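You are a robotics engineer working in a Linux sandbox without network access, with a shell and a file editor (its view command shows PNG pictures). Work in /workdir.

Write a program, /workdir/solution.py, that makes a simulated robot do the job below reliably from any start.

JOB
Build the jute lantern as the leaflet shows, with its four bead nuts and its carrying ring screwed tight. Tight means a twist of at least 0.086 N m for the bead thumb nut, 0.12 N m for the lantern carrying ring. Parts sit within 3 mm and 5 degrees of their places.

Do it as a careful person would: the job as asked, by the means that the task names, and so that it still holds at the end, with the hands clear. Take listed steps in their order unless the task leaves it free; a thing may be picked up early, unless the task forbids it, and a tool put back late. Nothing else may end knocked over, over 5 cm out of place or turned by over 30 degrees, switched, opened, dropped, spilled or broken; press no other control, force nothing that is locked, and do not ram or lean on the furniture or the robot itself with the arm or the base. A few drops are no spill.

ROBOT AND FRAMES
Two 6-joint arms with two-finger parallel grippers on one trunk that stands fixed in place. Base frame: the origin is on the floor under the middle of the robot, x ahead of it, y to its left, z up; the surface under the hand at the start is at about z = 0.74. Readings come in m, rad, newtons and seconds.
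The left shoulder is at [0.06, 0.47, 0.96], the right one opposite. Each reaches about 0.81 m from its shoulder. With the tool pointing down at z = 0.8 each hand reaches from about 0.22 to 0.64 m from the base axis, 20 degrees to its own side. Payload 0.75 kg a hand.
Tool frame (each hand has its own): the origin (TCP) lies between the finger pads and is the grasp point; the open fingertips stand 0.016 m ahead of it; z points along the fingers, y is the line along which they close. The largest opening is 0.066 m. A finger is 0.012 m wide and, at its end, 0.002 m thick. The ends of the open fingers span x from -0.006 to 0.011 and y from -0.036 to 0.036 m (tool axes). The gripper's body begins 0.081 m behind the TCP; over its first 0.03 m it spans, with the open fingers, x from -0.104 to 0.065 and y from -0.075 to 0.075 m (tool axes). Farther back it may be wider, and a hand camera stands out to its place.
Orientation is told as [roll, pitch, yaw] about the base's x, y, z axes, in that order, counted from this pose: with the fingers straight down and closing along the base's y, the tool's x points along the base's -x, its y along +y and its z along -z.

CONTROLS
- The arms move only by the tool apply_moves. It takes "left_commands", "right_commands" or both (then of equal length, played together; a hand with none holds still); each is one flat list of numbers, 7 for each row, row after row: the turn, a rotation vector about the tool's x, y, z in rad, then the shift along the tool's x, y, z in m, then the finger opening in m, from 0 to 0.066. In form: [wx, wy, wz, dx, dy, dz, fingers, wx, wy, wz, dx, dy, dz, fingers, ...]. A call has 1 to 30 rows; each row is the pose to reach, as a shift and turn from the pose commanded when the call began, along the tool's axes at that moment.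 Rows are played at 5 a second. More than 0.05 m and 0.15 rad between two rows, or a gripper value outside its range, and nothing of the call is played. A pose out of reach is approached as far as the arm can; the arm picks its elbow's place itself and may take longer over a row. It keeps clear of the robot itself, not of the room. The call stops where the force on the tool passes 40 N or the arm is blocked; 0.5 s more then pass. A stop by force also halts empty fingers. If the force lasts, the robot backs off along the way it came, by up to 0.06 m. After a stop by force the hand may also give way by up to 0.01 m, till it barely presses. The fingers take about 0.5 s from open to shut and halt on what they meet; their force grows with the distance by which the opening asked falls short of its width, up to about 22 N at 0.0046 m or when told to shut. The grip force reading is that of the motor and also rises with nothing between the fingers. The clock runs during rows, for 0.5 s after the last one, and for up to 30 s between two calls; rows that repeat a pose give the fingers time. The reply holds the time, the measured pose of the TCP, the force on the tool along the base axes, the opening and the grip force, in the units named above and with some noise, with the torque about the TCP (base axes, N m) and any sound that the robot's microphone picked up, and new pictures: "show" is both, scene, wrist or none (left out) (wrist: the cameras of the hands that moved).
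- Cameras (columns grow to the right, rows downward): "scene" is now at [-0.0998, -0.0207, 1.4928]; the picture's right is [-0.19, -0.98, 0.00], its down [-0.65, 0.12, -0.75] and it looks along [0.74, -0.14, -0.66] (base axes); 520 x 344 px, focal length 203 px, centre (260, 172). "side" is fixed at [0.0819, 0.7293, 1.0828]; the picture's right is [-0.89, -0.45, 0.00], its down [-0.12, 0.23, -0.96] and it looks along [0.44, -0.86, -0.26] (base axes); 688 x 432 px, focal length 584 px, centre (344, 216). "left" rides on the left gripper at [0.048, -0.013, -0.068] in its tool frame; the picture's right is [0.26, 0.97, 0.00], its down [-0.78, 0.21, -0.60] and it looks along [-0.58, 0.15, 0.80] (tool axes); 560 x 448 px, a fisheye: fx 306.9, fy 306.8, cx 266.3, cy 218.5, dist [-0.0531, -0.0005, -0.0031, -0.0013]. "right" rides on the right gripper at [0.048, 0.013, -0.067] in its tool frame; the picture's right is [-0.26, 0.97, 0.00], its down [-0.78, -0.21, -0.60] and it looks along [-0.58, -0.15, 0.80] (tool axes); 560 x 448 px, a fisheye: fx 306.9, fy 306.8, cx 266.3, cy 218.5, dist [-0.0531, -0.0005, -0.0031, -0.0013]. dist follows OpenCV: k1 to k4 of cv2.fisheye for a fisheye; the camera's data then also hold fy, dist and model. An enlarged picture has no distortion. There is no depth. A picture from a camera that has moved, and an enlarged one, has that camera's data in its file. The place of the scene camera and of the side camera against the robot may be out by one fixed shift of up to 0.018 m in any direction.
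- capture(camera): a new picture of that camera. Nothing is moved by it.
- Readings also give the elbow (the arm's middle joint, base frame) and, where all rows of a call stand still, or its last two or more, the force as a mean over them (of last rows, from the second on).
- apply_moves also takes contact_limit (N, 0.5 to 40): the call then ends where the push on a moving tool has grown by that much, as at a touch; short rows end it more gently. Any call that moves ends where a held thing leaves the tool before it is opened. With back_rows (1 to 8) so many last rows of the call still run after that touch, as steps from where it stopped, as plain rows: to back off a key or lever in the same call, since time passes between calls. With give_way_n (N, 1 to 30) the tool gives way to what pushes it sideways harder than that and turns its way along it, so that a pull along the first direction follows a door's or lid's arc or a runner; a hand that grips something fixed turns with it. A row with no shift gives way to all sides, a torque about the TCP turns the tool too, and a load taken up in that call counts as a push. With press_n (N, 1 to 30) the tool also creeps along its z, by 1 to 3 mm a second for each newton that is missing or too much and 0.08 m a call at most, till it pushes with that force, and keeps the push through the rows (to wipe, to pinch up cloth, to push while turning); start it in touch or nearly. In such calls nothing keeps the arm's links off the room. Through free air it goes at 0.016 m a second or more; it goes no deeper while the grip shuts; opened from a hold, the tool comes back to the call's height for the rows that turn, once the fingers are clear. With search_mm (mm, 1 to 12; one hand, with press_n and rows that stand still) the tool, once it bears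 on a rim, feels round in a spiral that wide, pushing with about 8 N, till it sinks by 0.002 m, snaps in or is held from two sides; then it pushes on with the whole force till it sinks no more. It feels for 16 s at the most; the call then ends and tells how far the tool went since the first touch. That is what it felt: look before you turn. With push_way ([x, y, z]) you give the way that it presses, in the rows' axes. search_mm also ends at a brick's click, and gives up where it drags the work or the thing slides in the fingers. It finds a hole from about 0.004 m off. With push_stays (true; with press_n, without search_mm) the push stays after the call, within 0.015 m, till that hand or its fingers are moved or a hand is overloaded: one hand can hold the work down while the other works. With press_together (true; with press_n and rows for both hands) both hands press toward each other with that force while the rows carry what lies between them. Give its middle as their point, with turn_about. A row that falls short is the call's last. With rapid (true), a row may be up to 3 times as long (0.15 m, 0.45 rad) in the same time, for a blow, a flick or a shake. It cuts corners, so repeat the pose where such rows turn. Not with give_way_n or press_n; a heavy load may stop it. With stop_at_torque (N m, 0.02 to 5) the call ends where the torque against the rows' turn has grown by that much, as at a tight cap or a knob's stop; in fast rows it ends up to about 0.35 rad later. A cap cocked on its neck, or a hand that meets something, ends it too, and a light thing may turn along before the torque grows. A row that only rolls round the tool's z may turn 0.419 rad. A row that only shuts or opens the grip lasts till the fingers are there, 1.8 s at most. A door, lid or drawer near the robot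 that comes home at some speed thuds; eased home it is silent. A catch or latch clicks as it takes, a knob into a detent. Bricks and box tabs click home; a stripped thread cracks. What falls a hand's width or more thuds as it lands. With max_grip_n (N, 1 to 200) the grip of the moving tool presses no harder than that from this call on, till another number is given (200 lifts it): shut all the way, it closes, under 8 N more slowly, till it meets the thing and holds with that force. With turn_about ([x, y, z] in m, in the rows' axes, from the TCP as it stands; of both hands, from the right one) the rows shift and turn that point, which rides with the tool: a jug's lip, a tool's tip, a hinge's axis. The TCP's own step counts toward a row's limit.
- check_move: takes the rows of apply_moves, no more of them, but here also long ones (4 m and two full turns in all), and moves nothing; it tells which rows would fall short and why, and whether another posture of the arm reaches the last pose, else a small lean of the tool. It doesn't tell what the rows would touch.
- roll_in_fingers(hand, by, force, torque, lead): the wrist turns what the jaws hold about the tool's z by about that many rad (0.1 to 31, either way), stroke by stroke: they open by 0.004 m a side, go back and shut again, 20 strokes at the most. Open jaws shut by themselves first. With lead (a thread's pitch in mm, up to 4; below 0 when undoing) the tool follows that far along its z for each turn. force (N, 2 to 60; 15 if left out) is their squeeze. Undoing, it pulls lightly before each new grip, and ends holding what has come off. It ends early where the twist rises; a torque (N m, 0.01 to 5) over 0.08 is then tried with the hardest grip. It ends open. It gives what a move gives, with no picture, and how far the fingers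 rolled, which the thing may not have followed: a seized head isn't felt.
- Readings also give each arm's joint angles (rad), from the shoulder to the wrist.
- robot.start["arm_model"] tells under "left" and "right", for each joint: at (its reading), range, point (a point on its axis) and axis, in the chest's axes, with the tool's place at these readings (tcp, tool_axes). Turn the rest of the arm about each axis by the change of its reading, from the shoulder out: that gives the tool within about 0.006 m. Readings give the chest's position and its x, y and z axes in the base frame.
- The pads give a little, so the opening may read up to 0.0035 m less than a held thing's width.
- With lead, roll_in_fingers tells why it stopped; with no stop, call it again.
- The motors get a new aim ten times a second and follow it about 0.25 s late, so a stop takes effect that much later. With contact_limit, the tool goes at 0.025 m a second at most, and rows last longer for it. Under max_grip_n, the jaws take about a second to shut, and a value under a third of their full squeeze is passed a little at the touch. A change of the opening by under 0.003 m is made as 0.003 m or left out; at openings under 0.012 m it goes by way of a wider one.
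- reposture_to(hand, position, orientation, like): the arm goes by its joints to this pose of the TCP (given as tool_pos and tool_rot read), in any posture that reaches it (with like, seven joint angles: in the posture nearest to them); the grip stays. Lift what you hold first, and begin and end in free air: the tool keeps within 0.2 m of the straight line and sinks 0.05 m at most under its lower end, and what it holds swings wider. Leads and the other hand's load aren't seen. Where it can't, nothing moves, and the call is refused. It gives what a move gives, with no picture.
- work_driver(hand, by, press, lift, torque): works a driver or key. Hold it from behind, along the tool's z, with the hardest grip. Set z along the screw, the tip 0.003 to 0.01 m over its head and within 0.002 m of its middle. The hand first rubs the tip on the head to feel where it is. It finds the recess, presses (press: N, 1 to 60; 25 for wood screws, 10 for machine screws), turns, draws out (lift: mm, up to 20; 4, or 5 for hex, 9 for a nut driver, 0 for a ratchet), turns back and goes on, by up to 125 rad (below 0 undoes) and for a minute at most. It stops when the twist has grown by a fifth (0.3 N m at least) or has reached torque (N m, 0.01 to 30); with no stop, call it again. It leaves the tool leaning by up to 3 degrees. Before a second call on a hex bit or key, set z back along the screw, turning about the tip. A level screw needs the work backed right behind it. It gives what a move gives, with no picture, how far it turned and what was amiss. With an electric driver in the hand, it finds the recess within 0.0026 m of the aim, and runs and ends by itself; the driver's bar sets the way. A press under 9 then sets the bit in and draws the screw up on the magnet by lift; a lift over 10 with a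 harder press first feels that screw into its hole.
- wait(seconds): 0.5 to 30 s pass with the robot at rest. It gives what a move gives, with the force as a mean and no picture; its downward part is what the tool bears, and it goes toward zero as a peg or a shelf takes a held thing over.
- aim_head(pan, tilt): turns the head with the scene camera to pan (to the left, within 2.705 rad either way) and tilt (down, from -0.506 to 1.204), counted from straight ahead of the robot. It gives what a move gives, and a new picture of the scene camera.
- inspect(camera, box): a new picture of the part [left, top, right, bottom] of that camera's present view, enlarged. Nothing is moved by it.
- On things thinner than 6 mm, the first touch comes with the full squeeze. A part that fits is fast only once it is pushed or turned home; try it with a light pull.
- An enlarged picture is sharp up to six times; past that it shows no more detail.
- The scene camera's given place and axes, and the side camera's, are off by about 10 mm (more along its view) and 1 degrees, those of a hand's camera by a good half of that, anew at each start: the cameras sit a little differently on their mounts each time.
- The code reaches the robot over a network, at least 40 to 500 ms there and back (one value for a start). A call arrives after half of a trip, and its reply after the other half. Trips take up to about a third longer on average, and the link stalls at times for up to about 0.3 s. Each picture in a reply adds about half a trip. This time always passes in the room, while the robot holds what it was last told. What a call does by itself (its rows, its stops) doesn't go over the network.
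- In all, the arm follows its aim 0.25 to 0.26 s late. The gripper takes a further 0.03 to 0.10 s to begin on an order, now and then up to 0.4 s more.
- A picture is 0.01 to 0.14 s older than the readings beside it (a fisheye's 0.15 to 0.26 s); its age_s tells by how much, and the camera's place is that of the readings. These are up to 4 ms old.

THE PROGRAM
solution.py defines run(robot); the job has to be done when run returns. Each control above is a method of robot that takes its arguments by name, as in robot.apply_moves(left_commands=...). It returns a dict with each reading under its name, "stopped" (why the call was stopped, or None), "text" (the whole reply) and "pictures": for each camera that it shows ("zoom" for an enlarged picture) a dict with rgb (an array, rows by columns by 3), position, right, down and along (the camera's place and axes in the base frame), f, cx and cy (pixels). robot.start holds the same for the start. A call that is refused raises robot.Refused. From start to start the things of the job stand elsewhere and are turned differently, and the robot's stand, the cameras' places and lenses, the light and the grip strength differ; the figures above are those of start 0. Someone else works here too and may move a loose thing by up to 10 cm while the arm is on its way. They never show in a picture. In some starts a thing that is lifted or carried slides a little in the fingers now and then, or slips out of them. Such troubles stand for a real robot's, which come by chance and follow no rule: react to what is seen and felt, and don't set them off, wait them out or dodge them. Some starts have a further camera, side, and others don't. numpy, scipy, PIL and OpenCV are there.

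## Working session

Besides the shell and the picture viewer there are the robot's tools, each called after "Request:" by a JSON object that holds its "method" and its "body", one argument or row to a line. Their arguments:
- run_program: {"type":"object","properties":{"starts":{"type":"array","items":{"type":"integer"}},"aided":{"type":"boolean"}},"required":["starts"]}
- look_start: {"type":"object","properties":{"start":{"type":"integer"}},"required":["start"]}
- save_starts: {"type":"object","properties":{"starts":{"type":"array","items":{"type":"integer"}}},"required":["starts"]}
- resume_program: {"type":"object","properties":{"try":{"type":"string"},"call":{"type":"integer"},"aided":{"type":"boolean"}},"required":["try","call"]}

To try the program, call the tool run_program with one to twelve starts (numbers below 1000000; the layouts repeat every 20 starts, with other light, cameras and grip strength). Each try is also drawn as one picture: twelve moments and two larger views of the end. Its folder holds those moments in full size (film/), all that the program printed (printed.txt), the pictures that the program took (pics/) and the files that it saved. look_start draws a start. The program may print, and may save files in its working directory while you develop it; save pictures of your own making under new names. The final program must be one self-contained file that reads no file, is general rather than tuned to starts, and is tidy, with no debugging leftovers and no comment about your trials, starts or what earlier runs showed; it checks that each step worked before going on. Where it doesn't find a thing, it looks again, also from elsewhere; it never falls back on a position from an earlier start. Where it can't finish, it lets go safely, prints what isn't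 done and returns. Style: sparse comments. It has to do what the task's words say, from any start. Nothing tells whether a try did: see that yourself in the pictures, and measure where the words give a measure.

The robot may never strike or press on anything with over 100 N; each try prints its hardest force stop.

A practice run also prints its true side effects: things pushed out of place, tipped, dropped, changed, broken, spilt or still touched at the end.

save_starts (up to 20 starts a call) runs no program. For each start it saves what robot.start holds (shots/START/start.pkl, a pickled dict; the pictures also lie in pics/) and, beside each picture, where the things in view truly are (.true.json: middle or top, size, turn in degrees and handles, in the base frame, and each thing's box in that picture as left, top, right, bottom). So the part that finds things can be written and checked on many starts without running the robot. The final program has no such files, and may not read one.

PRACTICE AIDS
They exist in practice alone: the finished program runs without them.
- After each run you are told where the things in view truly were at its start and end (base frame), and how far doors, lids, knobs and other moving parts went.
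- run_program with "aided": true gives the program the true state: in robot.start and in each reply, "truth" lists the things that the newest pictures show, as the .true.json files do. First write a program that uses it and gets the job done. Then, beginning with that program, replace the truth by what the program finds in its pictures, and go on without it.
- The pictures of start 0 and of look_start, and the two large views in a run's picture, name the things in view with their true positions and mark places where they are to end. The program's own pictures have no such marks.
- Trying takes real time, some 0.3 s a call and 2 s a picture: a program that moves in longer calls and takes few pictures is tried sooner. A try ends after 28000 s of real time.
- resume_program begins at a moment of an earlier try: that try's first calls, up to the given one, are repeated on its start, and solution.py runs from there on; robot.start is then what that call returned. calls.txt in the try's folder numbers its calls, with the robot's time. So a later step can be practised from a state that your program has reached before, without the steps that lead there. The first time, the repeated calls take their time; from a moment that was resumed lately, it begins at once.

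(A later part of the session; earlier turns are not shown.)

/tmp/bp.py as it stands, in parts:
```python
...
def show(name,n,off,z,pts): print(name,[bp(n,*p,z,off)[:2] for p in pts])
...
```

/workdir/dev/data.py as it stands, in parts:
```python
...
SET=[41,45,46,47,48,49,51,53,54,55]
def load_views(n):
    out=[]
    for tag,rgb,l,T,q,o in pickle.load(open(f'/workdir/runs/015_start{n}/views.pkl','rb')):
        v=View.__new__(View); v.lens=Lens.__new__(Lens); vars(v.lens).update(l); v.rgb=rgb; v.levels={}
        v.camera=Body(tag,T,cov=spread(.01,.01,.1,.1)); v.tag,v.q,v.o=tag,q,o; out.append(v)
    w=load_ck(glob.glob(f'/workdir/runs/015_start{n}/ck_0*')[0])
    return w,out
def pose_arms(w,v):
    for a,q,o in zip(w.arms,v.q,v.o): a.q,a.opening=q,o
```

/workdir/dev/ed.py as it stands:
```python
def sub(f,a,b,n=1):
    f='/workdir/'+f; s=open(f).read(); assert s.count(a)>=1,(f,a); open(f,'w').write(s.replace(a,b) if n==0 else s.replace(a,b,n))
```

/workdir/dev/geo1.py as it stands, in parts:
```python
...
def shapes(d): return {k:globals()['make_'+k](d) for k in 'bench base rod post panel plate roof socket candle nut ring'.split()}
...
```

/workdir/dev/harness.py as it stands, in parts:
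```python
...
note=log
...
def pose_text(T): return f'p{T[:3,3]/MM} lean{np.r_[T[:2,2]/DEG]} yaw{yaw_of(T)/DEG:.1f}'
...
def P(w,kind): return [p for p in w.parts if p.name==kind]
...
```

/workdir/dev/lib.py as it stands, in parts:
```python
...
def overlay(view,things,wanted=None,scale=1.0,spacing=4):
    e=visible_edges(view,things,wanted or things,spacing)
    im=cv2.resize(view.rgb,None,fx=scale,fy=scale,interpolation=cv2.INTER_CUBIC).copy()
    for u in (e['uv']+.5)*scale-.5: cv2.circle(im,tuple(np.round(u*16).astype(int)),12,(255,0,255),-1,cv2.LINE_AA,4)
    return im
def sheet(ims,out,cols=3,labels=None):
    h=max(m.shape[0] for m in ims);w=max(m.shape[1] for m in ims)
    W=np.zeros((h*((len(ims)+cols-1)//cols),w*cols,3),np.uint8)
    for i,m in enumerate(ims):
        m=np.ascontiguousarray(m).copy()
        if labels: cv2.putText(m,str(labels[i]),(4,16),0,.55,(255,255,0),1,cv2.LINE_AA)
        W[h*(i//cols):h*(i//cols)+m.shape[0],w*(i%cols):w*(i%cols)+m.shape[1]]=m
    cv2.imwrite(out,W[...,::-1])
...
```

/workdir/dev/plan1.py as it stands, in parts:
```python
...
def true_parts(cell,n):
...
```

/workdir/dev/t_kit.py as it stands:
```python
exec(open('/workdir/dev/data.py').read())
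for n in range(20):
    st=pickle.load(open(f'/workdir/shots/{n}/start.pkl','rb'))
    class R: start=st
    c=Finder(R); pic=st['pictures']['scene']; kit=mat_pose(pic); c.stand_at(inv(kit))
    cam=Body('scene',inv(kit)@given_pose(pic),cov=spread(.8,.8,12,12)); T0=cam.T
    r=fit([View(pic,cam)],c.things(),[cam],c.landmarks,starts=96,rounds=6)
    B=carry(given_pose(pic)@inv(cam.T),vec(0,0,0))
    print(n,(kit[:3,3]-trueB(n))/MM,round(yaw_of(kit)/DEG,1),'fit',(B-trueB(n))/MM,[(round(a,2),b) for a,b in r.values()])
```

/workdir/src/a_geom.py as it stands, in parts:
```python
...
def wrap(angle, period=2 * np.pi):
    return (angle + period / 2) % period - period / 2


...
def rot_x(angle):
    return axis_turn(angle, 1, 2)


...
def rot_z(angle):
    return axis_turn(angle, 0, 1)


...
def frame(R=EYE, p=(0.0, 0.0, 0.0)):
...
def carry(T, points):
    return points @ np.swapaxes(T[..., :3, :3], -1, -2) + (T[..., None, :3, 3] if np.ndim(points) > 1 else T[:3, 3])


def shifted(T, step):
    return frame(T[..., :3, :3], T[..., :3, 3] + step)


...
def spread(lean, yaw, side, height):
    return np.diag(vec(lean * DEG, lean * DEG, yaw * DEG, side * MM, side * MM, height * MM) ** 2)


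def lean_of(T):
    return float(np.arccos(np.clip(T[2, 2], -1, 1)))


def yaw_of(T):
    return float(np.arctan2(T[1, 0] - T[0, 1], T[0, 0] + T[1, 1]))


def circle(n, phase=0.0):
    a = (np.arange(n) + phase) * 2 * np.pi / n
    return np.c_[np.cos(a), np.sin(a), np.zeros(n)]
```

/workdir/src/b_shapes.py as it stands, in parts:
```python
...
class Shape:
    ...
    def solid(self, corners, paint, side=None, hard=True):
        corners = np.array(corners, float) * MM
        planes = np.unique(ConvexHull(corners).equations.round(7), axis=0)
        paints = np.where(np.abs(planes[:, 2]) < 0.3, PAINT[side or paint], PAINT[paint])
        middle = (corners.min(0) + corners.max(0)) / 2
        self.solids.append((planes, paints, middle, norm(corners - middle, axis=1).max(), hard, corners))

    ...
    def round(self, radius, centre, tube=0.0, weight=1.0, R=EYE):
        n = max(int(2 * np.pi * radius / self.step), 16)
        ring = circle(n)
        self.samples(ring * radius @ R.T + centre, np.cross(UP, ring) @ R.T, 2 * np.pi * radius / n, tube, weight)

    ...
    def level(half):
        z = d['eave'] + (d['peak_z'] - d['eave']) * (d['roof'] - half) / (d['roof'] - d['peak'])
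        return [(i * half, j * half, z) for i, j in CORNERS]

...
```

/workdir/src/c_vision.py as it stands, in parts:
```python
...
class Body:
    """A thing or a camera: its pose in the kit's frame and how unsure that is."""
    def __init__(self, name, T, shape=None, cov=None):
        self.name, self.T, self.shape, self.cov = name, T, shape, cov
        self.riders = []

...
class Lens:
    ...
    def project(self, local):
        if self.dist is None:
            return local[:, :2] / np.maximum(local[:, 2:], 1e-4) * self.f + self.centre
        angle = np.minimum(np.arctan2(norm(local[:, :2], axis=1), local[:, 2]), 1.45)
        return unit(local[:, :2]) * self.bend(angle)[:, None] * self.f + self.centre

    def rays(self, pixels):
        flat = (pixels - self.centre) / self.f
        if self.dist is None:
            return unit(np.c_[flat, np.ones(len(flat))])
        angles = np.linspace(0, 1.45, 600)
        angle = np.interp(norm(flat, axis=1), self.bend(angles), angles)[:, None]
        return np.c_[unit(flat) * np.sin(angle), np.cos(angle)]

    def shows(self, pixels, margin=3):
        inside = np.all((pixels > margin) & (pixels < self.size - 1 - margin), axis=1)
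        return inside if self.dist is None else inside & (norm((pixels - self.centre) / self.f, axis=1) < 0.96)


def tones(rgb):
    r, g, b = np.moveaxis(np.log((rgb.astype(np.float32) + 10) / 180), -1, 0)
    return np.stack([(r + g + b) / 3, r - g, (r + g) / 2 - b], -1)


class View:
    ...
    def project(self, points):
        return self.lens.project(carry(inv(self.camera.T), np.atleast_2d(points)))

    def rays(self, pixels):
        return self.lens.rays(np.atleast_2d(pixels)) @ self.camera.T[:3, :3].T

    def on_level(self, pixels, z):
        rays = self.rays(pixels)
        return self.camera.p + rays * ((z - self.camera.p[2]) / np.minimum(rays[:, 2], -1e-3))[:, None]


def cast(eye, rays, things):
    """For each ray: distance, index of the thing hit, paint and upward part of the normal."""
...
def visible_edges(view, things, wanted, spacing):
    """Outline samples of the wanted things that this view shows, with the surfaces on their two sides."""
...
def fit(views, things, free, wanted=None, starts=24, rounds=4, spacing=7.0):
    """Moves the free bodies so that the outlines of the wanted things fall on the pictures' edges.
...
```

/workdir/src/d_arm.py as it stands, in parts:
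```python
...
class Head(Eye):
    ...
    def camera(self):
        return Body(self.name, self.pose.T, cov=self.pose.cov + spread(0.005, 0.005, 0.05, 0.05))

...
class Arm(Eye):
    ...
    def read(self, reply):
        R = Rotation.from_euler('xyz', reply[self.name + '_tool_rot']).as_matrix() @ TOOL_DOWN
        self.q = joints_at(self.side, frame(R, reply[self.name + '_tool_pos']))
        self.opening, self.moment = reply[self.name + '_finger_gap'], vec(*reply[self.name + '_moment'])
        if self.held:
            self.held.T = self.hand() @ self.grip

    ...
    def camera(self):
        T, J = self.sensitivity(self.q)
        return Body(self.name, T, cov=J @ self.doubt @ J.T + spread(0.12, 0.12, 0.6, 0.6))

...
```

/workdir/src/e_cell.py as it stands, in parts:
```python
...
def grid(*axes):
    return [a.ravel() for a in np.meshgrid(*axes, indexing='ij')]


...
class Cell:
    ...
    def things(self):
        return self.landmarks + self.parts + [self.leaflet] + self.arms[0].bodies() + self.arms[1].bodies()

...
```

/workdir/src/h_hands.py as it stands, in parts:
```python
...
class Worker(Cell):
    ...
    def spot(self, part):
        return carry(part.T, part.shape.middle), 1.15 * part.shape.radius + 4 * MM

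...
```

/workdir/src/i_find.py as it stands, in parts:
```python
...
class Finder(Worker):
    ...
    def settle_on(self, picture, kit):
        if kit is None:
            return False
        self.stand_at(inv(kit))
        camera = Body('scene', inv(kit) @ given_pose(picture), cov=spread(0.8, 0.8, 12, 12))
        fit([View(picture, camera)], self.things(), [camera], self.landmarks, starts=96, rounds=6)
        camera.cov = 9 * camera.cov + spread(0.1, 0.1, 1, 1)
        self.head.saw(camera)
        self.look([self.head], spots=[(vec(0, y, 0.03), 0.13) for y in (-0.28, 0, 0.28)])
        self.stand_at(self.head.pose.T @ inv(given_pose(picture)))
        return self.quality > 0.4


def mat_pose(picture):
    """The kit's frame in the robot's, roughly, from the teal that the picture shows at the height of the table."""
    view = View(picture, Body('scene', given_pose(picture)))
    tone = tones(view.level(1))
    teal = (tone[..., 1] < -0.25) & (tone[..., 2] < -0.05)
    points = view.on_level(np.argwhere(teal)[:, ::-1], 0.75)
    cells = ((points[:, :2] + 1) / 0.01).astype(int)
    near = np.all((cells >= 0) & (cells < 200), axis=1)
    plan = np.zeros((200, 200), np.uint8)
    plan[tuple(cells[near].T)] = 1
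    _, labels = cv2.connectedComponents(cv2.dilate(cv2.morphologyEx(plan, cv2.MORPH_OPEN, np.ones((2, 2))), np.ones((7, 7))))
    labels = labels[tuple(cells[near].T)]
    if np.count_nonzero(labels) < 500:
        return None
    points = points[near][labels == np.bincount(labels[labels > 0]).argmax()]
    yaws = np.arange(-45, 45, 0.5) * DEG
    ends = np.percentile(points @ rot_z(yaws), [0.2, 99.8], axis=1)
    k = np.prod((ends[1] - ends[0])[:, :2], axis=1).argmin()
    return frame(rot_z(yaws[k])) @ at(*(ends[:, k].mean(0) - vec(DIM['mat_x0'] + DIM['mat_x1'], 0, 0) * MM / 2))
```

```bash
cd /workdir && cat > src/f_survey.py <<'EOF'

# ---------------------------------------------------------------- what lies on the bench

KIT = dict(panel=4, plate=1, roof=1, post=4, socket=1, candle=1, nut=4, ring=1)
# The range of brightness, red-green and yellow-blue in which each surface shows; other surfaces may look like anything.
RANGES = dict(wood=[(-0.6, -0.03, 0.0), (1, 0.24, 0.47)], jute=[(-1.1, 0.03, 0.1), (0.3, 0.33, 0.5)],
              walnut=[(-3, 0.12, 0.12), (-0.45, 0.42, 0.5)], hollow=[(-3, 0.05, 0.05), (-0.9, 1.2, 0.7)],
              red=[(-3, 0.55, 0.2), (1, 2, 2)], wax=[(-0.75, -0.1, -0.03), (1, 0.12, 0.2)],
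              brass=[(-3, -0.2, 0.45), (1, 0.5, 2)], steel=[(-3, -0.3, 0.5), (1, 0.5, 2)])


def yawed(R, span, step):
    return list(rot_z(np.arange(0, span, step) * DEG) @ R)


ON_SIDE = rot_x(np.pi / 2)
POSTURES = dict(panel=yawed(EYE, 180, 15), plate=yawed(EYE, 90, 10), roof=yawed(EYE, 90, 10), socket=[EYE], nut=[EYE],
                post=yawed(EYE, 90, 22.5) + yawed(ON_SIDE, 180, 9), candle=[EYE] + yawed(ON_SIDE, 360, 20),
                ring=yawed(rot_x(100 * DEG), 360, 15) + yawed(EYE, 180, 30))


def ground(points):
    x, y = points[..., 0] / MM, points[..., 1] / MM
    return np.where((x > DIM['mat_x0']) & (x < DIM['mat_x1']) & (np.abs(y) < DIM['mat_y']), 0, -DIM['mat_t'] * MM)


def resting(shape, R, middle):
    """The pose in which the shape, turned by R, rests on the bench with its middle over this point."""
    T = frame(R, middle - R @ shape.middle)
    corners = carry(T, shape.corners)
    return shifted(T, UP * (ground(0.5 * (corners + middle)) - corners[:, 2]).max())


def blurred(values, weights, sigma):
    return cv2.blur(cv2.blur(values * weights, (sigma, sigma)), (sigma, sigma)) / (cv2.blur(cv2.blur(weights, (sigma, sigma)), (sigma, sigma)) + 1e-4).reshape(weights.shape)


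class Survey:
    """One view at half size: where it shows something that is neither mat nor table, and what that looks like."""

    def __init__(self, view, bench, things):
        self.view, self.eye = view, view.camera.p
        self.size = tuple(view.lens.size.astype(int)[::-1] // 2)
        pixels = 2 * np.c_[tuple(grid(*map(range, self.size)))][:, ::-1] + 0.5
        self.rays = view.rays(pixels)
        depth, _, paint, _ = cast(self.eye, self.rays, [bench])
        mat, table = ((view.lens.shows(pixels) & (paint == PAINT[name])).reshape(self.size) for name in ('mat', 'table'))
        self.fixed, self.covers = self.grown(~(mat | table)), {}
        self.grain = (2 * depth / view.lens.f[0]).reshape(self.size)
        fine = tones(view.level(1))
        tone = self.halved(fine)
        teal = np.clip((tone[..., 1:] @ vec(-0.88, -0.47) - 0.06) / 0.13, 0, 1)
        weights = plain = (table & self.open(things) & (teal < 0.5)).astype(np.float32)[..., None]
        for _ in range(3):
            usual = blurred(tone, weights, int(np.clip(0.04 / np.median(self.grain), 9, 60)))
            weights = plain * np.exp(-np.sum(((tone - usual) / [0.12, 0.06, 0.06]) ** 2, -1, keepdims=True)).astype(np.float32)
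        odd = np.sum(((fine - cv2.resize(usual, fine.shape[1::-1])) * [1, 2, 2]) ** 2, -1)
        odd = np.clip((np.sqrt(cv2.GaussianBlur(self.halved(odd), (0, 0), 0.7)) - 0.08) / 0.12, 0, 1)
        self.thing = np.where(self.grown(table), odd, 1) * (1 - teal)
        self.signs = np.repeat(self.thing[None], len(PAINT), 0)
        for name, (low, high) in RANGES.items():
            beyond = np.maximum(np.maximum(low - tone, tone - high), 0) / [0.25, 0.07, 0.08]
            self.signs[PAINT[name]] *= np.exp(-np.sum(beyond ** 2, -1))

    def halved(self, picture):
        return cv2.resize(picture.astype(np.float32), self.size[::-1], interpolation=cv2.INTER_AREA)

    def grown(self, mask, by=1):
        return cv2.dilate(mask.reshape(self.size).astype(np.uint8), np.ones((2 * by + 1, 2 * by + 1), np.uint8)) > 0

    def open(self, things):
        """Where none of the things is in the picture."""
        for thing in things:
            if self.covers.get(thing, (None,))[0] is not thing.T:
                self.covers[thing] = thing.T, self.grown(cast(self.eye, self.rays, [thing])[1] == 0, 1 + 2 * (thing.name not in KIT))
        return ~np.any([self.fixed] + [self.covers[thing][1] for thing in things], 0)

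    def cell(self, point):
        return (self.view.project(point)[0, ::-1] - 0.5) / 2

    def match(self, body, free, reach=0):
        """Slides the body's likeness over the picture; returns the best rating, its shift, the share shown and the share filled."""
        middle = carry(body.T, body.shape.middle)
        radius = body.shape.radius / norm(middle - self.eye) * self.view.lens.f[0] / 2
        step = max(int(radius / 10), 1)
        marks = np.arange(-int(1.3 * radius / step) - 2, int(1.3 * radius / step) + 3) * step
        cells = np.c_[tuple(grid(marks, marks))] + np.round(self.cell(middle)).astype(int)
        _, owner, paint, _ = cast(self.eye, self.view.rays(2 * cells[:, ::-1] + 0.5), [body])
        inside = owner == 0
        used = cv2.dilate(inside.reshape(len(marks), -1).astype(np.uint8), np.ones((5, 5), np.uint8)).ravel() > 0
        cells, inside, paint = cells[used], inside[used], paint[used]
        if not inside.any():
            return 0, vec(0, 0), 0, 0
        marks = np.arange(-int(reach * radius / step), int(reach * radius / step) + 1) * step
        shifts = np.c_[tuple(grid(marks, marks))]
        row, column = (np.clip(cells[:, k] + shifts[:, k:k + 1], 0, self.size[k] - 1) for k in (0, 1))
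        shown = free[row, column]

        def mean(values, where):
            return np.sum(values * shown * where, 1) / (np.sum(shown * where, 1) + 1e-3)

        share, thing = shown[:, inside].mean(1), self.thing[row, column]
        rating = np.sqrt(share) * mean(self.signs[paint, row, column], inside) * (1 - 0.6 * mean(thing, ~inside))
        k = rating.argmax()
        return rating[k], shifts[k], share[k], mean(thing, inside)[k]

    def search(self, kind, shape, things, count=5):
        """Likely poses of a part of this kind, with their ratings."""
        free = self.open(things)
        paints = np.bincount(np.concatenate([solid[1] for solid in shape.solids]))
        width = int(max(1.2 * shape.radius / np.median(self.grain[free] if free.any() else self.grain), 2)) | 1
        signs = cv2.blur(self.signs[paints.argmax()] * free, (width, width))
        found = []
        for _ in range(count):
            peak = np.array(np.unravel_index(signs.argmax(), self.size))
            if signs.max() < 0.12:
                break
            cv2.circle(signs, peak[::-1].tolist(), width, 0, -1)
            trials = []
            for R in POSTURES[kind]:
                body = Body(kind, self.under(shape, R, peak), shape)
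                rating, shift, *_ = self.match(body, free, 0.8)
                trials.append((rating, self.under(shape, R, self.cell(carry(body.T, shape.middle)) + shift)))
            found.append(max(trials, key=lambda trial: trial[0]))
        return found

    def under(self, shape, R, cell):
        """The resting pose whose middle shows in that cell."""
        T = resting(shape, R, 0 * UP)
        for _ in range(2):
            T = resting(shape, R, self.view.on_level(2 * cell[::-1] + 0.5, carry(T, shape.middle)[2])[0])
        return T
EOF
sed -i 's/teal = (tone\[..., 1\] < -0.25) & (tone\[..., 2\] < -0.05)/teal = (tone[..., 1] < -0.17) \& (tone[..., 2] < -0.03)/' src/i_find.py
python3 dev/t_kit.py | cut -c1-40 | head -5
cat > dev/t_sv.py <<'EOF'
exec(open('/workdir/dev/data.py').read())
ims=[]
for n in map(int,sys.argv[1:]):
  w,V=load_views(n)
  for v in [v for v in V if v.tag=='half'][:1]+[v for v in V if v.tag=='right'][4:5]:
    pose_arms(w,v); t=time.time(); W=w.things()[1:]; s=Survey(v,w.bench,W); f=s.open(W); print(time.time()-t)
    m=np.stack([s.thing*f,s.thing*f,np.where(f,s.thing,.3)],-1)
    ims+=[cv2.resize(v.rgb,None,fx=.7,fy=.7,interpolation=cv2.INTER_AREA),cv2.resize((m*255).astype(np.uint8),None,fx=1.4,fy=1.4)]
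sheet(ims,'/tmp/a.jpg',4)
EOF
python3 dev/t_sv.py 51 45 46 54
```

```text
0 [-2.2  25.99  1.  ] 0.5 fit [ 1.55 23.
1 [-19.23  -3.07   1.  ] 0.5 fit [-9.41 
2 [ 15.02 -16.73   1.  ] 1.5 fit [ 22.47
3 [ -9.41 -16.31   1.  ] -0.5 fit [ -3.5
4 [-15.41  12.83   1.  ] 0.0 fit [-4.38 
0.1095726490020752
0.15737318992614746
0.08352327346801758
0.14917421340942383
0.07572007179260254
0.14716839790344238
0.07440805435180664
0.13609671592712402
```

View /tmp/a.jpg

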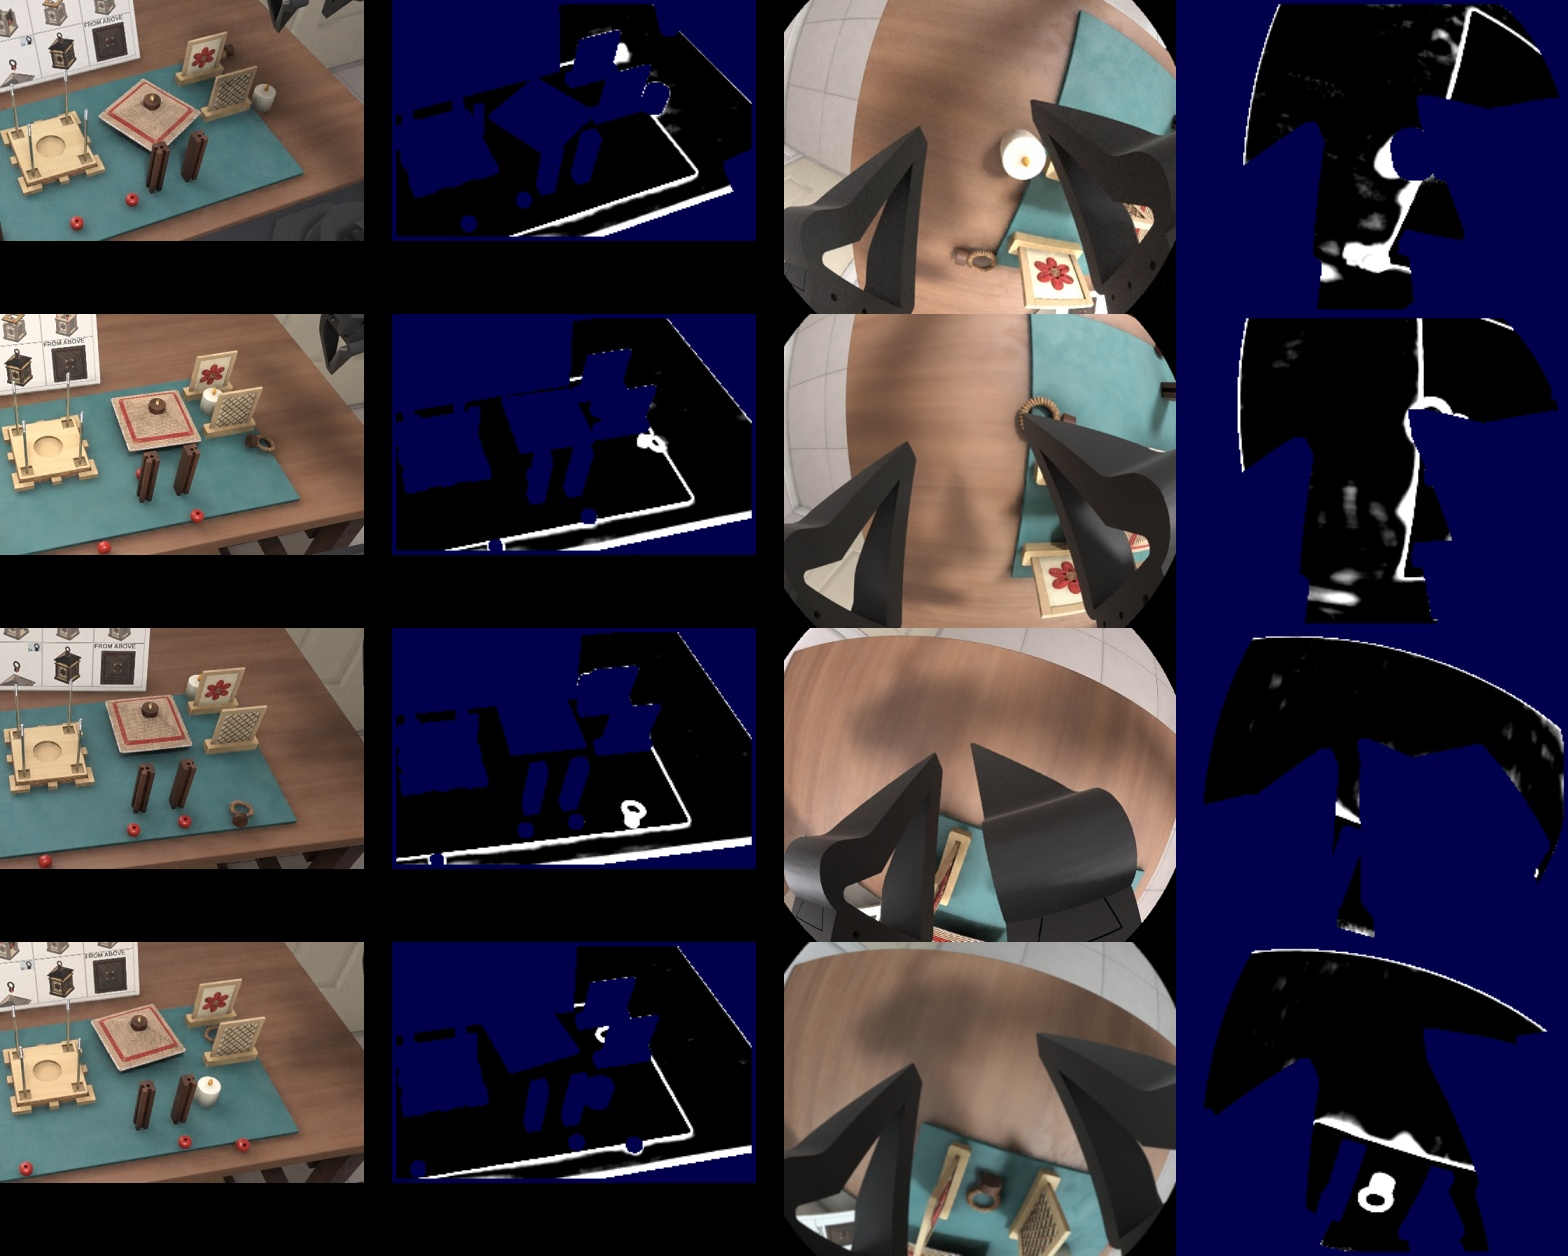

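```bash
cd /workdir && cat > /tmp/e.py <<'EOF'
exec(open('/workdir/dev/ed.py').read())
f='/workdir/src/f_survey.py'
sub(f,"""        teal = np.clip((tone[..., 1:] @ vec(-0.88, -0.47) - 0.06) / 0.13, 0, 1)
""","""        teal = np.clip((tone[..., 1:] @ vec(-0.88, -0.47) - 0.06) / 0.13, 0, 1)
        fringe = cv2.dilate((fine[..., 1] < -0.04).astype(np.uint8), np.ones((5, 5), np.uint8))
""")
sub(f,"""* [1, 2, 2]) ** 2, -1)
        odd = np.clip((np.sqrt(cv2.GaussianBlur(self.halved(odd), (0, 0), 0.7)) - 0.08) / 0.12, 0, 1)
        self.thing = np.where(self.grown(table), odd, 1) * (1 - teal)
""","""* [1, 2, 2]) ** 2, -1) * (1 - fringe)
        odd = np.clip((np.sqrt(cv2.GaussianBlur(self.halved(odd), (0, 0), 0.7)) - 0.08) / 0.12, 0, 1)
        self.thing = np.where(self.grown(table) & (tone[..., 2] < 0.5), odd, 1) * (1 - teal)
""")
sub(f,"""def blurred(values, weights, sigma):
    return cv2.blur(cv2.blur(values * weights, (sigma, sigma)), (sigma, sigma)) / (cv2.blur(cv2.blur(weights, (sigma, sigma)), (sigma, sigma)) + 1e-4).reshape(weights.shape)
""","""def local_mean(values, weights, width):
    sums = np.dstack([values * weights, weights]).astype(np.float32)
    sums = cv2.blur(cv2.blur(sums, (width, width)), (width, width))
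    return sums[..., :-1] / (sums[..., -1:] + 1e-4)
""")
sub(f,"usual = blurred(","usual = local_mean(")
sub(f,".astype(np.float32)[..., None]\n","[..., None]\n")
sub(f,"keepdims=True)).astype(np.float32)","keepdims=True))")
f='/workdir/src/i_find.py'
sub(f,"""        return self.quality > 0.4

""","""        return self.quality > 0.4

    def loose(self, kind=None):
        held = [arm.held for arm in self.arms]
        return [part for part in self.parts if part not in self.built + held and kind in (None, part.name)]

    def missing(self):
        return [kind for kind, count in KIT.items() if sum(part.name == kind for part in self.parts) < count]

    def survey(self, eye, views):
        \"\"\"Forgets the loose parts that the views show to be gone, and takes in the missing ones that they show.\"\"\"
        surveys = [Survey(view, self.bench, self.things()[1:]) for view in views]
        for part in self.loose():
            others = [thing for thing in self.things()[1:] if thing is not part]
            _, _, shown, filled = max((survey.match(part, survey.open(others)) for survey in surveys), key=lambda m: m[2])
            if shown > 0.5 and filled < 0.55:
                note('GONE', part.name, part.p / MM, shown, filled)
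                self.parts.remove(part)
        for kind in self.missing():
            while kind in self.missing() and self.discover(kind, eye, surveys):
                pass

    def discover(self, kind, eye, surveys):
        shape, things = self.shapes[kind], self.things()[1:]
        stands = [at(x * MM, y * MM, 2 * MM) for x in (DIM['st_x0'], DIM['st_x1']) for y in (-DIM['st_y'], DIM['st_y'])]
        found = [(2 * survey.match(Body(kind, T, shape), survey.open(things))[0] - 0.3, T, survey)
                 for T in stands * (kind == 'panel') for survey in surveys]
        if max([rating for rating, *_ in found], default=0) < 0.6:
            found += [(*trial, survey) for survey in surveys for trial in survey.search(kind, shape, things)]
        for rating, T, survey in sorted(found, key=lambda trial: -trial[0])[:3]:
            if rating < 0.42:
                break
            part = Body(kind, T, shape)
            views = eye.close_up(survey.view.camera, *self.spot(part)) or [survey.view]
            share = self.study(part, views, 3)
            again = survey.match(part, survey.open(things))[0]
            note('FOUND', kind, rating, share, again, pose_text(part.T))
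            if share > 0.45 and again > 0.42:
                part.label = 'rosette' if kind == 'panel' and self.redness(part, views[0]) > 0.1 else None
                self.parts.append(part)
                return True
        return False

    def study(self, part, views, doubt):
        \"\"\"Tries the ways in which the part may be turned and keeps the one whose outline the views bear out best.\"\"\"
        things = [thing for thing in self.things() if thing is not part]
        middle = carry(part.T, part.shape.middle)
        uneven = np.ptp(ground(carry(part.T, part.shape.corners))) > 0
        upright = lean_of(part.T) < 0.1 and not uneven and part.name != 'nut'
        trials = []
        for R in ASPECTS.get(part.name, [EYE]):
            R = part.T[:3, :3] @ R
            trial = Body(part.name, frame(R, middle - R @ part.shape.middle), part.shape,
                         spread(1 if upright else 10, 8, doubt, 4 if uneven else 1))
            share, count = fit(views, things + [trial], [trial], [trial], starts=32, rounds=5, spacing=5)[trial]
            trials.append(((share - 0.3) * np.sqrt(count), share, trial))
        _, share, best = max(trials, key=lambda trial: trial[0])
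        part.T, part.cov = best.T, best.cov
        return share

    def redness(self, part, view):
        points = np.c_[tuple(grid([0], np.linspace(-20, 20, 15), np.linspace(30, 70, 15)))] * MM
        pixels = view.project(carry(part.T, points)).astype(np.float32)
        return np.mean(tones(cv2.remap(view.rgb, pixels[None], None, cv2.INTER_LINEAR))[..., 1] > 0.55)

""")
f='/workdir/src/f_survey.py'
sub(f,"""

def ground(""","""ASPECTS = dict(post=yawed(EYE, 360, 90), ring=[EYE, rot_z(0.4), rot_z(-0.4)],
               nut=[EYE] + yawed(rot_x(np.pi / 4), 360, 60) + yawed(ON_SIDE, 180, 30))


def ground(""")
sub('/workdir/src/c_vision.py',"self.riders = []","self.riders, self.label = [], None")
EOF
python3 /tmp/e.py
cat > dev/t_find.py <<'EOF'
exec(open('/workdir/dev/data.py').read())
class MockEye:
    def __init__(s,V): s.V=V
    def close_up(s,cam,p,r):
        d=[np.abs(v.project(p)[0]/v.lens.size-.5).max() for v in s.V]
        return [s.V[np.argmin(d)]] if min(d)<.43 else []
VERB='-v' in sys.argv
if not VERB: note=lambda *a:None
ims=[]
for n in [int(a) for a in sys.argv[1:] if a.isdigit()] or SET:
    w,V=load_views(n); true=true_parts(w,n); w.parts=[]; pose_arms(w,V[0]); t=time.process_time()
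    w.survey(MockEye([v for v in V if v.tag=='head']),[v for v in V if v.tag=='half'])
    def report(parts):
        o=[]
        for p in parts:
            c=[q for q in true if q.name==p.name]
            if not c: o.append(f'ring{(p.p/MM).round()} lean{lean_of(p.T)/DEG:.0f}'); continue
            m=lambda b:carry(b.T,b.shape.middle)
            q=min(c,key=lambda q:norm(m(q)-m(p))); d=norm(m(q)-m(p))/MM
            le=abs(min(lean_of(p.T),np.pi-lean_of(p.T))-min(lean_of(q.T),np.pi-lean_of(q.T)))/DEG
            ya=abs(wrap(yaw_of(p.T)-yaw_of(q.T),np.pi/2))/DEG if p.name in('plate','roof','post') else 0
            if d>2.5 or le>6 or ya>3 or (p.name=='panel' and (p.label=='rosette')!=(q.label=='rosette')): o.append(f'{p.name}{(p.p/MM).round()} d{d:.1f} l{le:.0f} y{ya:.0f}')
        return '; '.join(o)
    print(n,f'{time.process_time()-t:.1f}s missing',w.missing(),report(w.parts),'postyaw',[round(yaw_of(p.T)/DEG) for p in sorted(P(w,'post'),key=lambda p:p.p[1])])
    hv=[v for v in V if v.tag in('right','left')]
    for i,v in enumerate(hv):
        if v.lens.dist is None: continue
        pose_arms(w,v); had=list(w.parts); w.survey(MockEye([x for x in hv[i+1:i+2] if x.lens.dist is None] or [v]),[v])
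        new=[p for p in w.parts if p not in had]; gone=[p.name for p in had if p not in w.parts]
        if new or gone: print('    view',i,'gone',gone,'new',[p.name for p in new],report(new))
    if w.missing(): print('    STILL',w.missing())
    for r in P(w,'ring'):
        best=max([v for v in V if v.lens.dist is None],key=lambda v:(pose_arms(w,v),len(visible_edges(v,w.things(),[r],4)['X']))[1]); pose_arms(w,best)
        u=best.project(carry(r.T,r.shape.middle))[0]; k=200/(2.6*r.shape.radius*best.lens.f[0]/norm(best.camera.p-r.p))
        ims.append(cv2.getRectSubPix(overlay(best,w.things(),[r],scale=k),(220,220),tuple(u*k)))
if ims: sheet(ims,'/tmp/a.jpg',5)
EOF
python3 dev/t_find.py
```

```text
Traceback (most recent call last):
  File "/tmp/e.py", line 3, in <module>
    sub(f,"""        teal = np.clip((tone[..., 1:] @ vec(-0.88, -0.47) - 0.06) / 0.13, 0, 1)
    ~~~^^^^^^^^^^^^^^^^^^^^^^^^^^^^^^^^^^^^^^^^^^^^^^^^^^^^^^^^^^^^^^^^^^^^^^^^^^^^^^^^^^^^^
  File "<string>", line 2, in sub
FileNotFoundError: [Errno 2] No such file or directory: '/workdir//workdir/src/f_survey.py'
Traceback (most recent call last):
  File "/workdir/dev/t_find.py", line 12, in <module>
    w.survey(MockEye([v for v in V if v.tag=='head']),[v for v in V if v.tag=='half'])
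    ^^^^^^^^
AttributeError: 'Builder' object has no attribute 'survey'
```

```bash
cd /workdir && cat dev/ed.py && sed -i "s#'/workdir/src/#'src/#" /tmp/e.py && python3 /tmp/e.py && python3 dev/t_find.py
```

```text
def sub(f,a,b,n=1):
    f='/workdir/'+f; s=open(f).read(); assert s.count(a)>=1,(f,a); open(f,'w').write(s.replace(a,b) if n==0 else s.replace(a,b,n))
41 8.6s missing ['plate', 'ring'] nut[-175.  225.    8.] d0.7 l46 y0; nut[-187.    3.    8.] d0.7 l47 y0; nut[-196.  308.   -1.] d5.9 l0 y0; nut[-206. -118.   -2.] d3.2 l50 y0 postyaw [180, 90, 91, 91]
    view 0 gone [] new ['ring'] ring[-142. -374.   16.] lean105
    STILL ['plate']
45 7.8s missing ['plate', 'roof', 'candle', 'nut', 'ring'] nut[-169.  207.    8.] d0.6 l45 y0; nut[-189. -204.    8.] d1.1 l44 y0 postyaw [180, 90, -180, 91]
    view 6 gone [] new ['ring'] ring[ -62. -353.   15.] lean99
    STILL ['plate', 'roof', 'candle', 'nut']
46 8.3s missing ['plate', 'nut'] candle[ 109. -307.   16.] d19.2 l89 y0; nut[-175. -115.    8.] d0.6 l45 y0; nut[-171. -201.    8.] d0.6 l46 y0; nut[-207.   32.   -2.] d3.0 l80 y0; ring[-189. -286.   14.] lean97 postyaw [180, 90, 3, 92]
    view 10 gone [] new ['nut'] nut[-81. 222.   7.] d0.7 l52 y0
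    STILL ['plate']
47 7.9s missing ['plate', 'socket', 'candle'] nut[-52. -96.   8.] d0.7 l45 y0; nut[-169.  229.    8.] d0.6 l45 y0; nut[ -60. -141.    7.] d0.7 l45 y0; nut[-188.  -62.    8.] d0.7 l47 y0; ring[-145. -288.   13.] lean101 postyaw [-180, 90, 179, 91]
    view 12 gone [] new ['socket'] socket[ 28. 380.  -2.] d2.8 l1 y0
    STILL ['plate', 'candle']
48 8.0s missing ['plate'] post[-131. -200.   -0.] d0.5 l0 y35; candle[ 146. -293.   19.] d11.2 l90 y0; nut[-178. -349.    8.] d0.6 l46 y0; nut[-130.  -87.    8.] d0.6 l48 y0; nut[-179.  127.    8.] d0.6 l47 y0; nut[-196.  -67.   -2.] d6.6 l3 y0; ring[ -72. -409.   10.] lean97 postyaw [-55, 90, -180, 91]
    STILL ['plate']
49 8.4s missing ['plate', 'ring'] nut[-177.   42.    7.] d0.6 l47 y0; nut[-183. -338.    7.] d0.9 l46 y0; nut[-185. -239.    7.] d1.1 l46 y0; nut[-207.  201.   -2.] d2.8 l81 y0 postyaw [180, 89, -179, 91]
    STILL ['plate', 'ring']
51 10.7s missing ['plate'] nut[-144.  -89.    7.] d0.6 l45 y0; nut[-154.   10.    8.] d0.6 l47 y0; nut[-180.  203.    8.] d1.1 l44 y0; nut[-186.   56.    8.] d1.0 l47 y0; ring[ 104. -410.    4.] lean94 postyaw [-179, 90, 179, 90]
    STILL ['plate']
53 8.3s missing ['plate', 'roof', 'nut', 'ring'] post[-132. -199.   -0.] d2.2 l0 y23; socket[-105.  389.   -2.] d2.6 l1 y0; nut[-165.   28.    7.] d0.6 l47 y0; nut[-188.  248.    7.] d0.7 l45 y0; nut[-208.  -55.   -2.] d3.1 l51 y0 postyaw [-67, 89, -180, 93]
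    view 0 gone [] new ['nut'] nut[ -71. -166.    7.] d0.9 l47 y0
    view 2 gone [] new ['ring'] ring[ -72. -278.   13.] lean91
    STILL ['plate', 'roof']
54 8.4s missing ['plate', 'socket', 'ring'] nut[-181.   64.    8.] d1.0 l47 y0; nut[-180. -194.    7.] d0.5 l46 y0; nut[-196. -288.   -3.] d7.0 l13 y0; nut[-204.  190.   -2.] d2.8 l81 y0 postyaw [179, 89, -179, 92]
    view 4 gone [] new ['ring'] ring[  38. -360.   14.] lean97
    STILL ['plate', 'socket']
55 8.8s missing ['plate', 'candle'] post[-130. -200.   -0.] d0.5 l0 y37; nut[-175.   66.    7.] d0.5 l46 y0; nut[-171.  183.    8.] d0.6 l46 y0; nut[-186.  -56.    8.] d0.8 l45 y0; nut[-197. -129.   -2.] d5.9 l7 y0; ring[-143. -397.   -1.] lean116 postyaw [-53, 89, -179, 91]
    view 0 gone ['ring'] new ['ring'] ring[-136. -395.   -1.] lean104
    STILL ['plate', 'candle']
```

```bash
cd /workdir && python3 dev/t_find.py -v 53 | cut -c1-130 | head -40
```

```text
[0 0s] FOUND panel 1.18 0.76 0.73 p[ -19.98 -335.02    2.  ] lean[-0.04 -0.07] yaw0.1
[0 0s] FOUND panel 1.19 0.75 0.74 p[  79.97 -334.89    1.99] lean[-0.02 -0.08] yaw0.2
[0 0s] FOUND panel 1.08 0.79 0.69 p[-20.27 335.05   2.03] lean[0.08 0.01] yaw-0.1
[0 0s] FOUND panel 1.11 0.82 0.70 p[ 80.12 335.34   2.01] lean[ 0.02 -0.01] yaw-0.0
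[0 0s] FOUND post 0.87 0.62 0.85 p[-131.78 -199.36   -0.38] lean[-0.26  0.24] yaw-66.6
[0 0s] FOUND post 0.84 0.81 0.87 p[-129.73 -135.53    0.11] lean[-0.18  0.12] yaw88.9
[0 0s] FOUND post 0.80 0.84 0.85 p[-129.55  134.95   -0.06] lean[-0.2  -0.02] yaw-179.7
[0 0s] FOUND post 0.77 0.71 0.81 p[-129.92  200.77    0.06] lean[-0.03 -0.39] yaw92.6
[0 0s] FOUND socket 0.61 0.80 0.57 p[-104.5   388.91   -2.  ] lean[-0.59 -0.05] yaw0.0
[0 0s] FOUND candle 0.70 0.82 0.63 p[-157.67 -410.84   -9.39] lean[-0.43  0.48] yaw-0.0
[0 0s] FOUND nut 0.72 0.79 0.74 p[-164.76   27.73    7.49] lean[-38.17  16.82] yaw-119.1
[0 0s] FOUND nut 0.62 0.73 0.59 p[-187.5   248.28    7.36] lean[-37.67 -14.67] yaw-61.2
[0 0s] FOUND nut 0.53 0.77 0.44 p[-207.87  -54.71   -1.78] lean[31.64 16.46] yaw119.7
[0 0s] FOUND ring 0.54 0.24 0.50 p[-14.29 139.12   0.21] lean[ 0.02 -0.26] yaw150.7
[0 0s] FOUND ring 0.49 0.35 0.48 p[-13.85 242.54   0.56] lean[0.21 0.15] yaw173.8
[0 0s] FOUND ring 0.47 0.10 0.47 p[-21.42 179.03   0.15] lean[-0.02 -0.06] yaw91.1
53 8.5s missing ['plate', 'roof', 'nut', 'ring'] post[-132. -199.   -0.] d2.2 l0 y23; socket[-105.  389.   -2.] d2.6 l1 y0; nut[-1
[0 0s] FOUND nut 0.55 0.78 0.51 p[ -70.64 -165.78    7.38] lean[ 0.25 41.75] yaw180.0
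    view 0 gone [] new ['nut'] nut[ -71. -166.    7.] d0.9 l47 y0
[0 0s] FOUND ring 0.69 0.46 0.66 p[ -71.94 -278.23   13.39] lean[-11.65 -56.08] yaw-17.5
    view 2 gone [] new ['ring'] ring[ -72. -278.   13.] lean91
    STILL ['plate', 'roof']
```

```bash
cd /workdir && cat > /tmp/t.py <<'EOF'
exec(open('/workdir/dev/data.py').read())
ims=[]
def crop(v,W,p,k=None):
    u=v.project(carry(p.T,p.shape.middle))[0]; k=240/(2.4*p.shape.radius*v.lens.f[0]/norm(v.camera.p-p.p))
    return cv2.getRectSubPix(overlay(v,W,[p],scale=k,spacing=2),(250,250),tuple((u+.5)*k))
for n in (51,49):
  w,V=load_views(n); pose_arms(w,V[0])
  for p in P(w,'nut')[:3]:
    for tag in(('head',),('right','left')):
      c=[v for v in V if v.tag in tag and v.lens.dist is None]; v=min(c,key=lambda v:np.abs(v.project(p.p)[0]/v.lens.size-.5).max())
      if np.abs(v.project(p.p)[0]/v.lens.size-.5).max()>.42: continue
      pose_arms(w,v); W=[t for t in w.things() if t is not p]; o=[]
      for R in ASPECTS['nut']:
        t=Body('nut',frame(R,p.p),p.shape,spread(10,8,3,1)); s,c=fit([v],W+[t],[t],[t],starts=32,rounds=5,spacing=3)[t]; o.append((s,c,t))
      print(n,tag[0],round(lean_of(p.T)/DEG),' '.join(f'{s:.2f}/{c}@{lean_of(t.T)/DEG:.0f}' for s,c,t in o))
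      ims.append(crop(v,W+[o[0][2]],o[0][2]))
sheet(ims,'/tmp/a.jpg',5)
EOF
python3 /tmp/t.py
```

```text
51 head 0 0.63/34@1 0.64/34@40 0.58/35@33 0.62/35@35 0.63/34@44 0.68/35@44 0.61/35@45 0.54/35@107 0.58/35@101 0.58/36@96 0.59/35@95 0.56/34@101 0.58/33@106
51 right 0 0.83/59@2 0.68/59@41 0.67/57@39 0.67/58@39 0.67/56@41 0.76/57@40 0.76/56@41 0.56/58@108 0.65/57@125 0.71/60@128 0.73/60@128 0.67/57@126 0.52/60@103
51 head 0 0.70/37@1 0.73/36@43 0.69/36@32 0.73/35@34 0.74/37@40 0.80/36@43 0.81/36@42 0.55/37@82 0.68/37@108 0.66/39@103 0.68/37@102 0.67/36@103 0.70/37@106
51 right 0 0.52/60@3 0.43/39@43 0.52/55@46 0.41/53@30 0.48/55@25 0.40/50@40 0.59/53@42 0.50/53@82 0.45/48@75 0.35/53@98 0.27/53@95 0.37/52@102 0.47/56@94
51 head 0 0.70/33@1 0.70/33@39 0.68/33@29 0.70/33@36 0.74/33@43 0.79/33@45 0.72/33@46 0.66/33@102 0.67/34@100 0.68/34@97 0.71/32@98 0.70/32@103 0.59/34@101
49 head 90 0.76/38@11 0.68/37@46 0.68/37@37 0.73/36@36 0.71/37@42 0.71/38@34 0.72/38@37 0.54/39@79 0.63/37@96 0.64/39@97 0.67/39@86 0.62/39@95 0.68/37@101
49 head 0 0.63/36@2 0.60/36@34 0.62/34@32 0.64/36@38 0.61/35@47 0.71/35@44 0.63/35@45 0.59/37@100 0.57/38@95 0.61/36@92 0.62/36@96 0.58/35@100 0.51/35@79
49 head 0 0.67/36@2 0.63/36@32 0.63/33@32 0.69/35@40 0.67/36@47 0.75/35@44 0.69/33@45 0.67/37@98 0.63/38@92 0.65/35@92 0.69/35@97 0.57/36@95 0.67/35@73
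49 right 0 0.75/45@8 0.61/41@42 0.59/41@41 0.61/42@40 0.65/41@37 0.78/39@41 0.66/42@40 0.53/46@73 0.55/46@83 0.54/45@85 0.44/49@89 0.36/43@89 0.55/43@119
```

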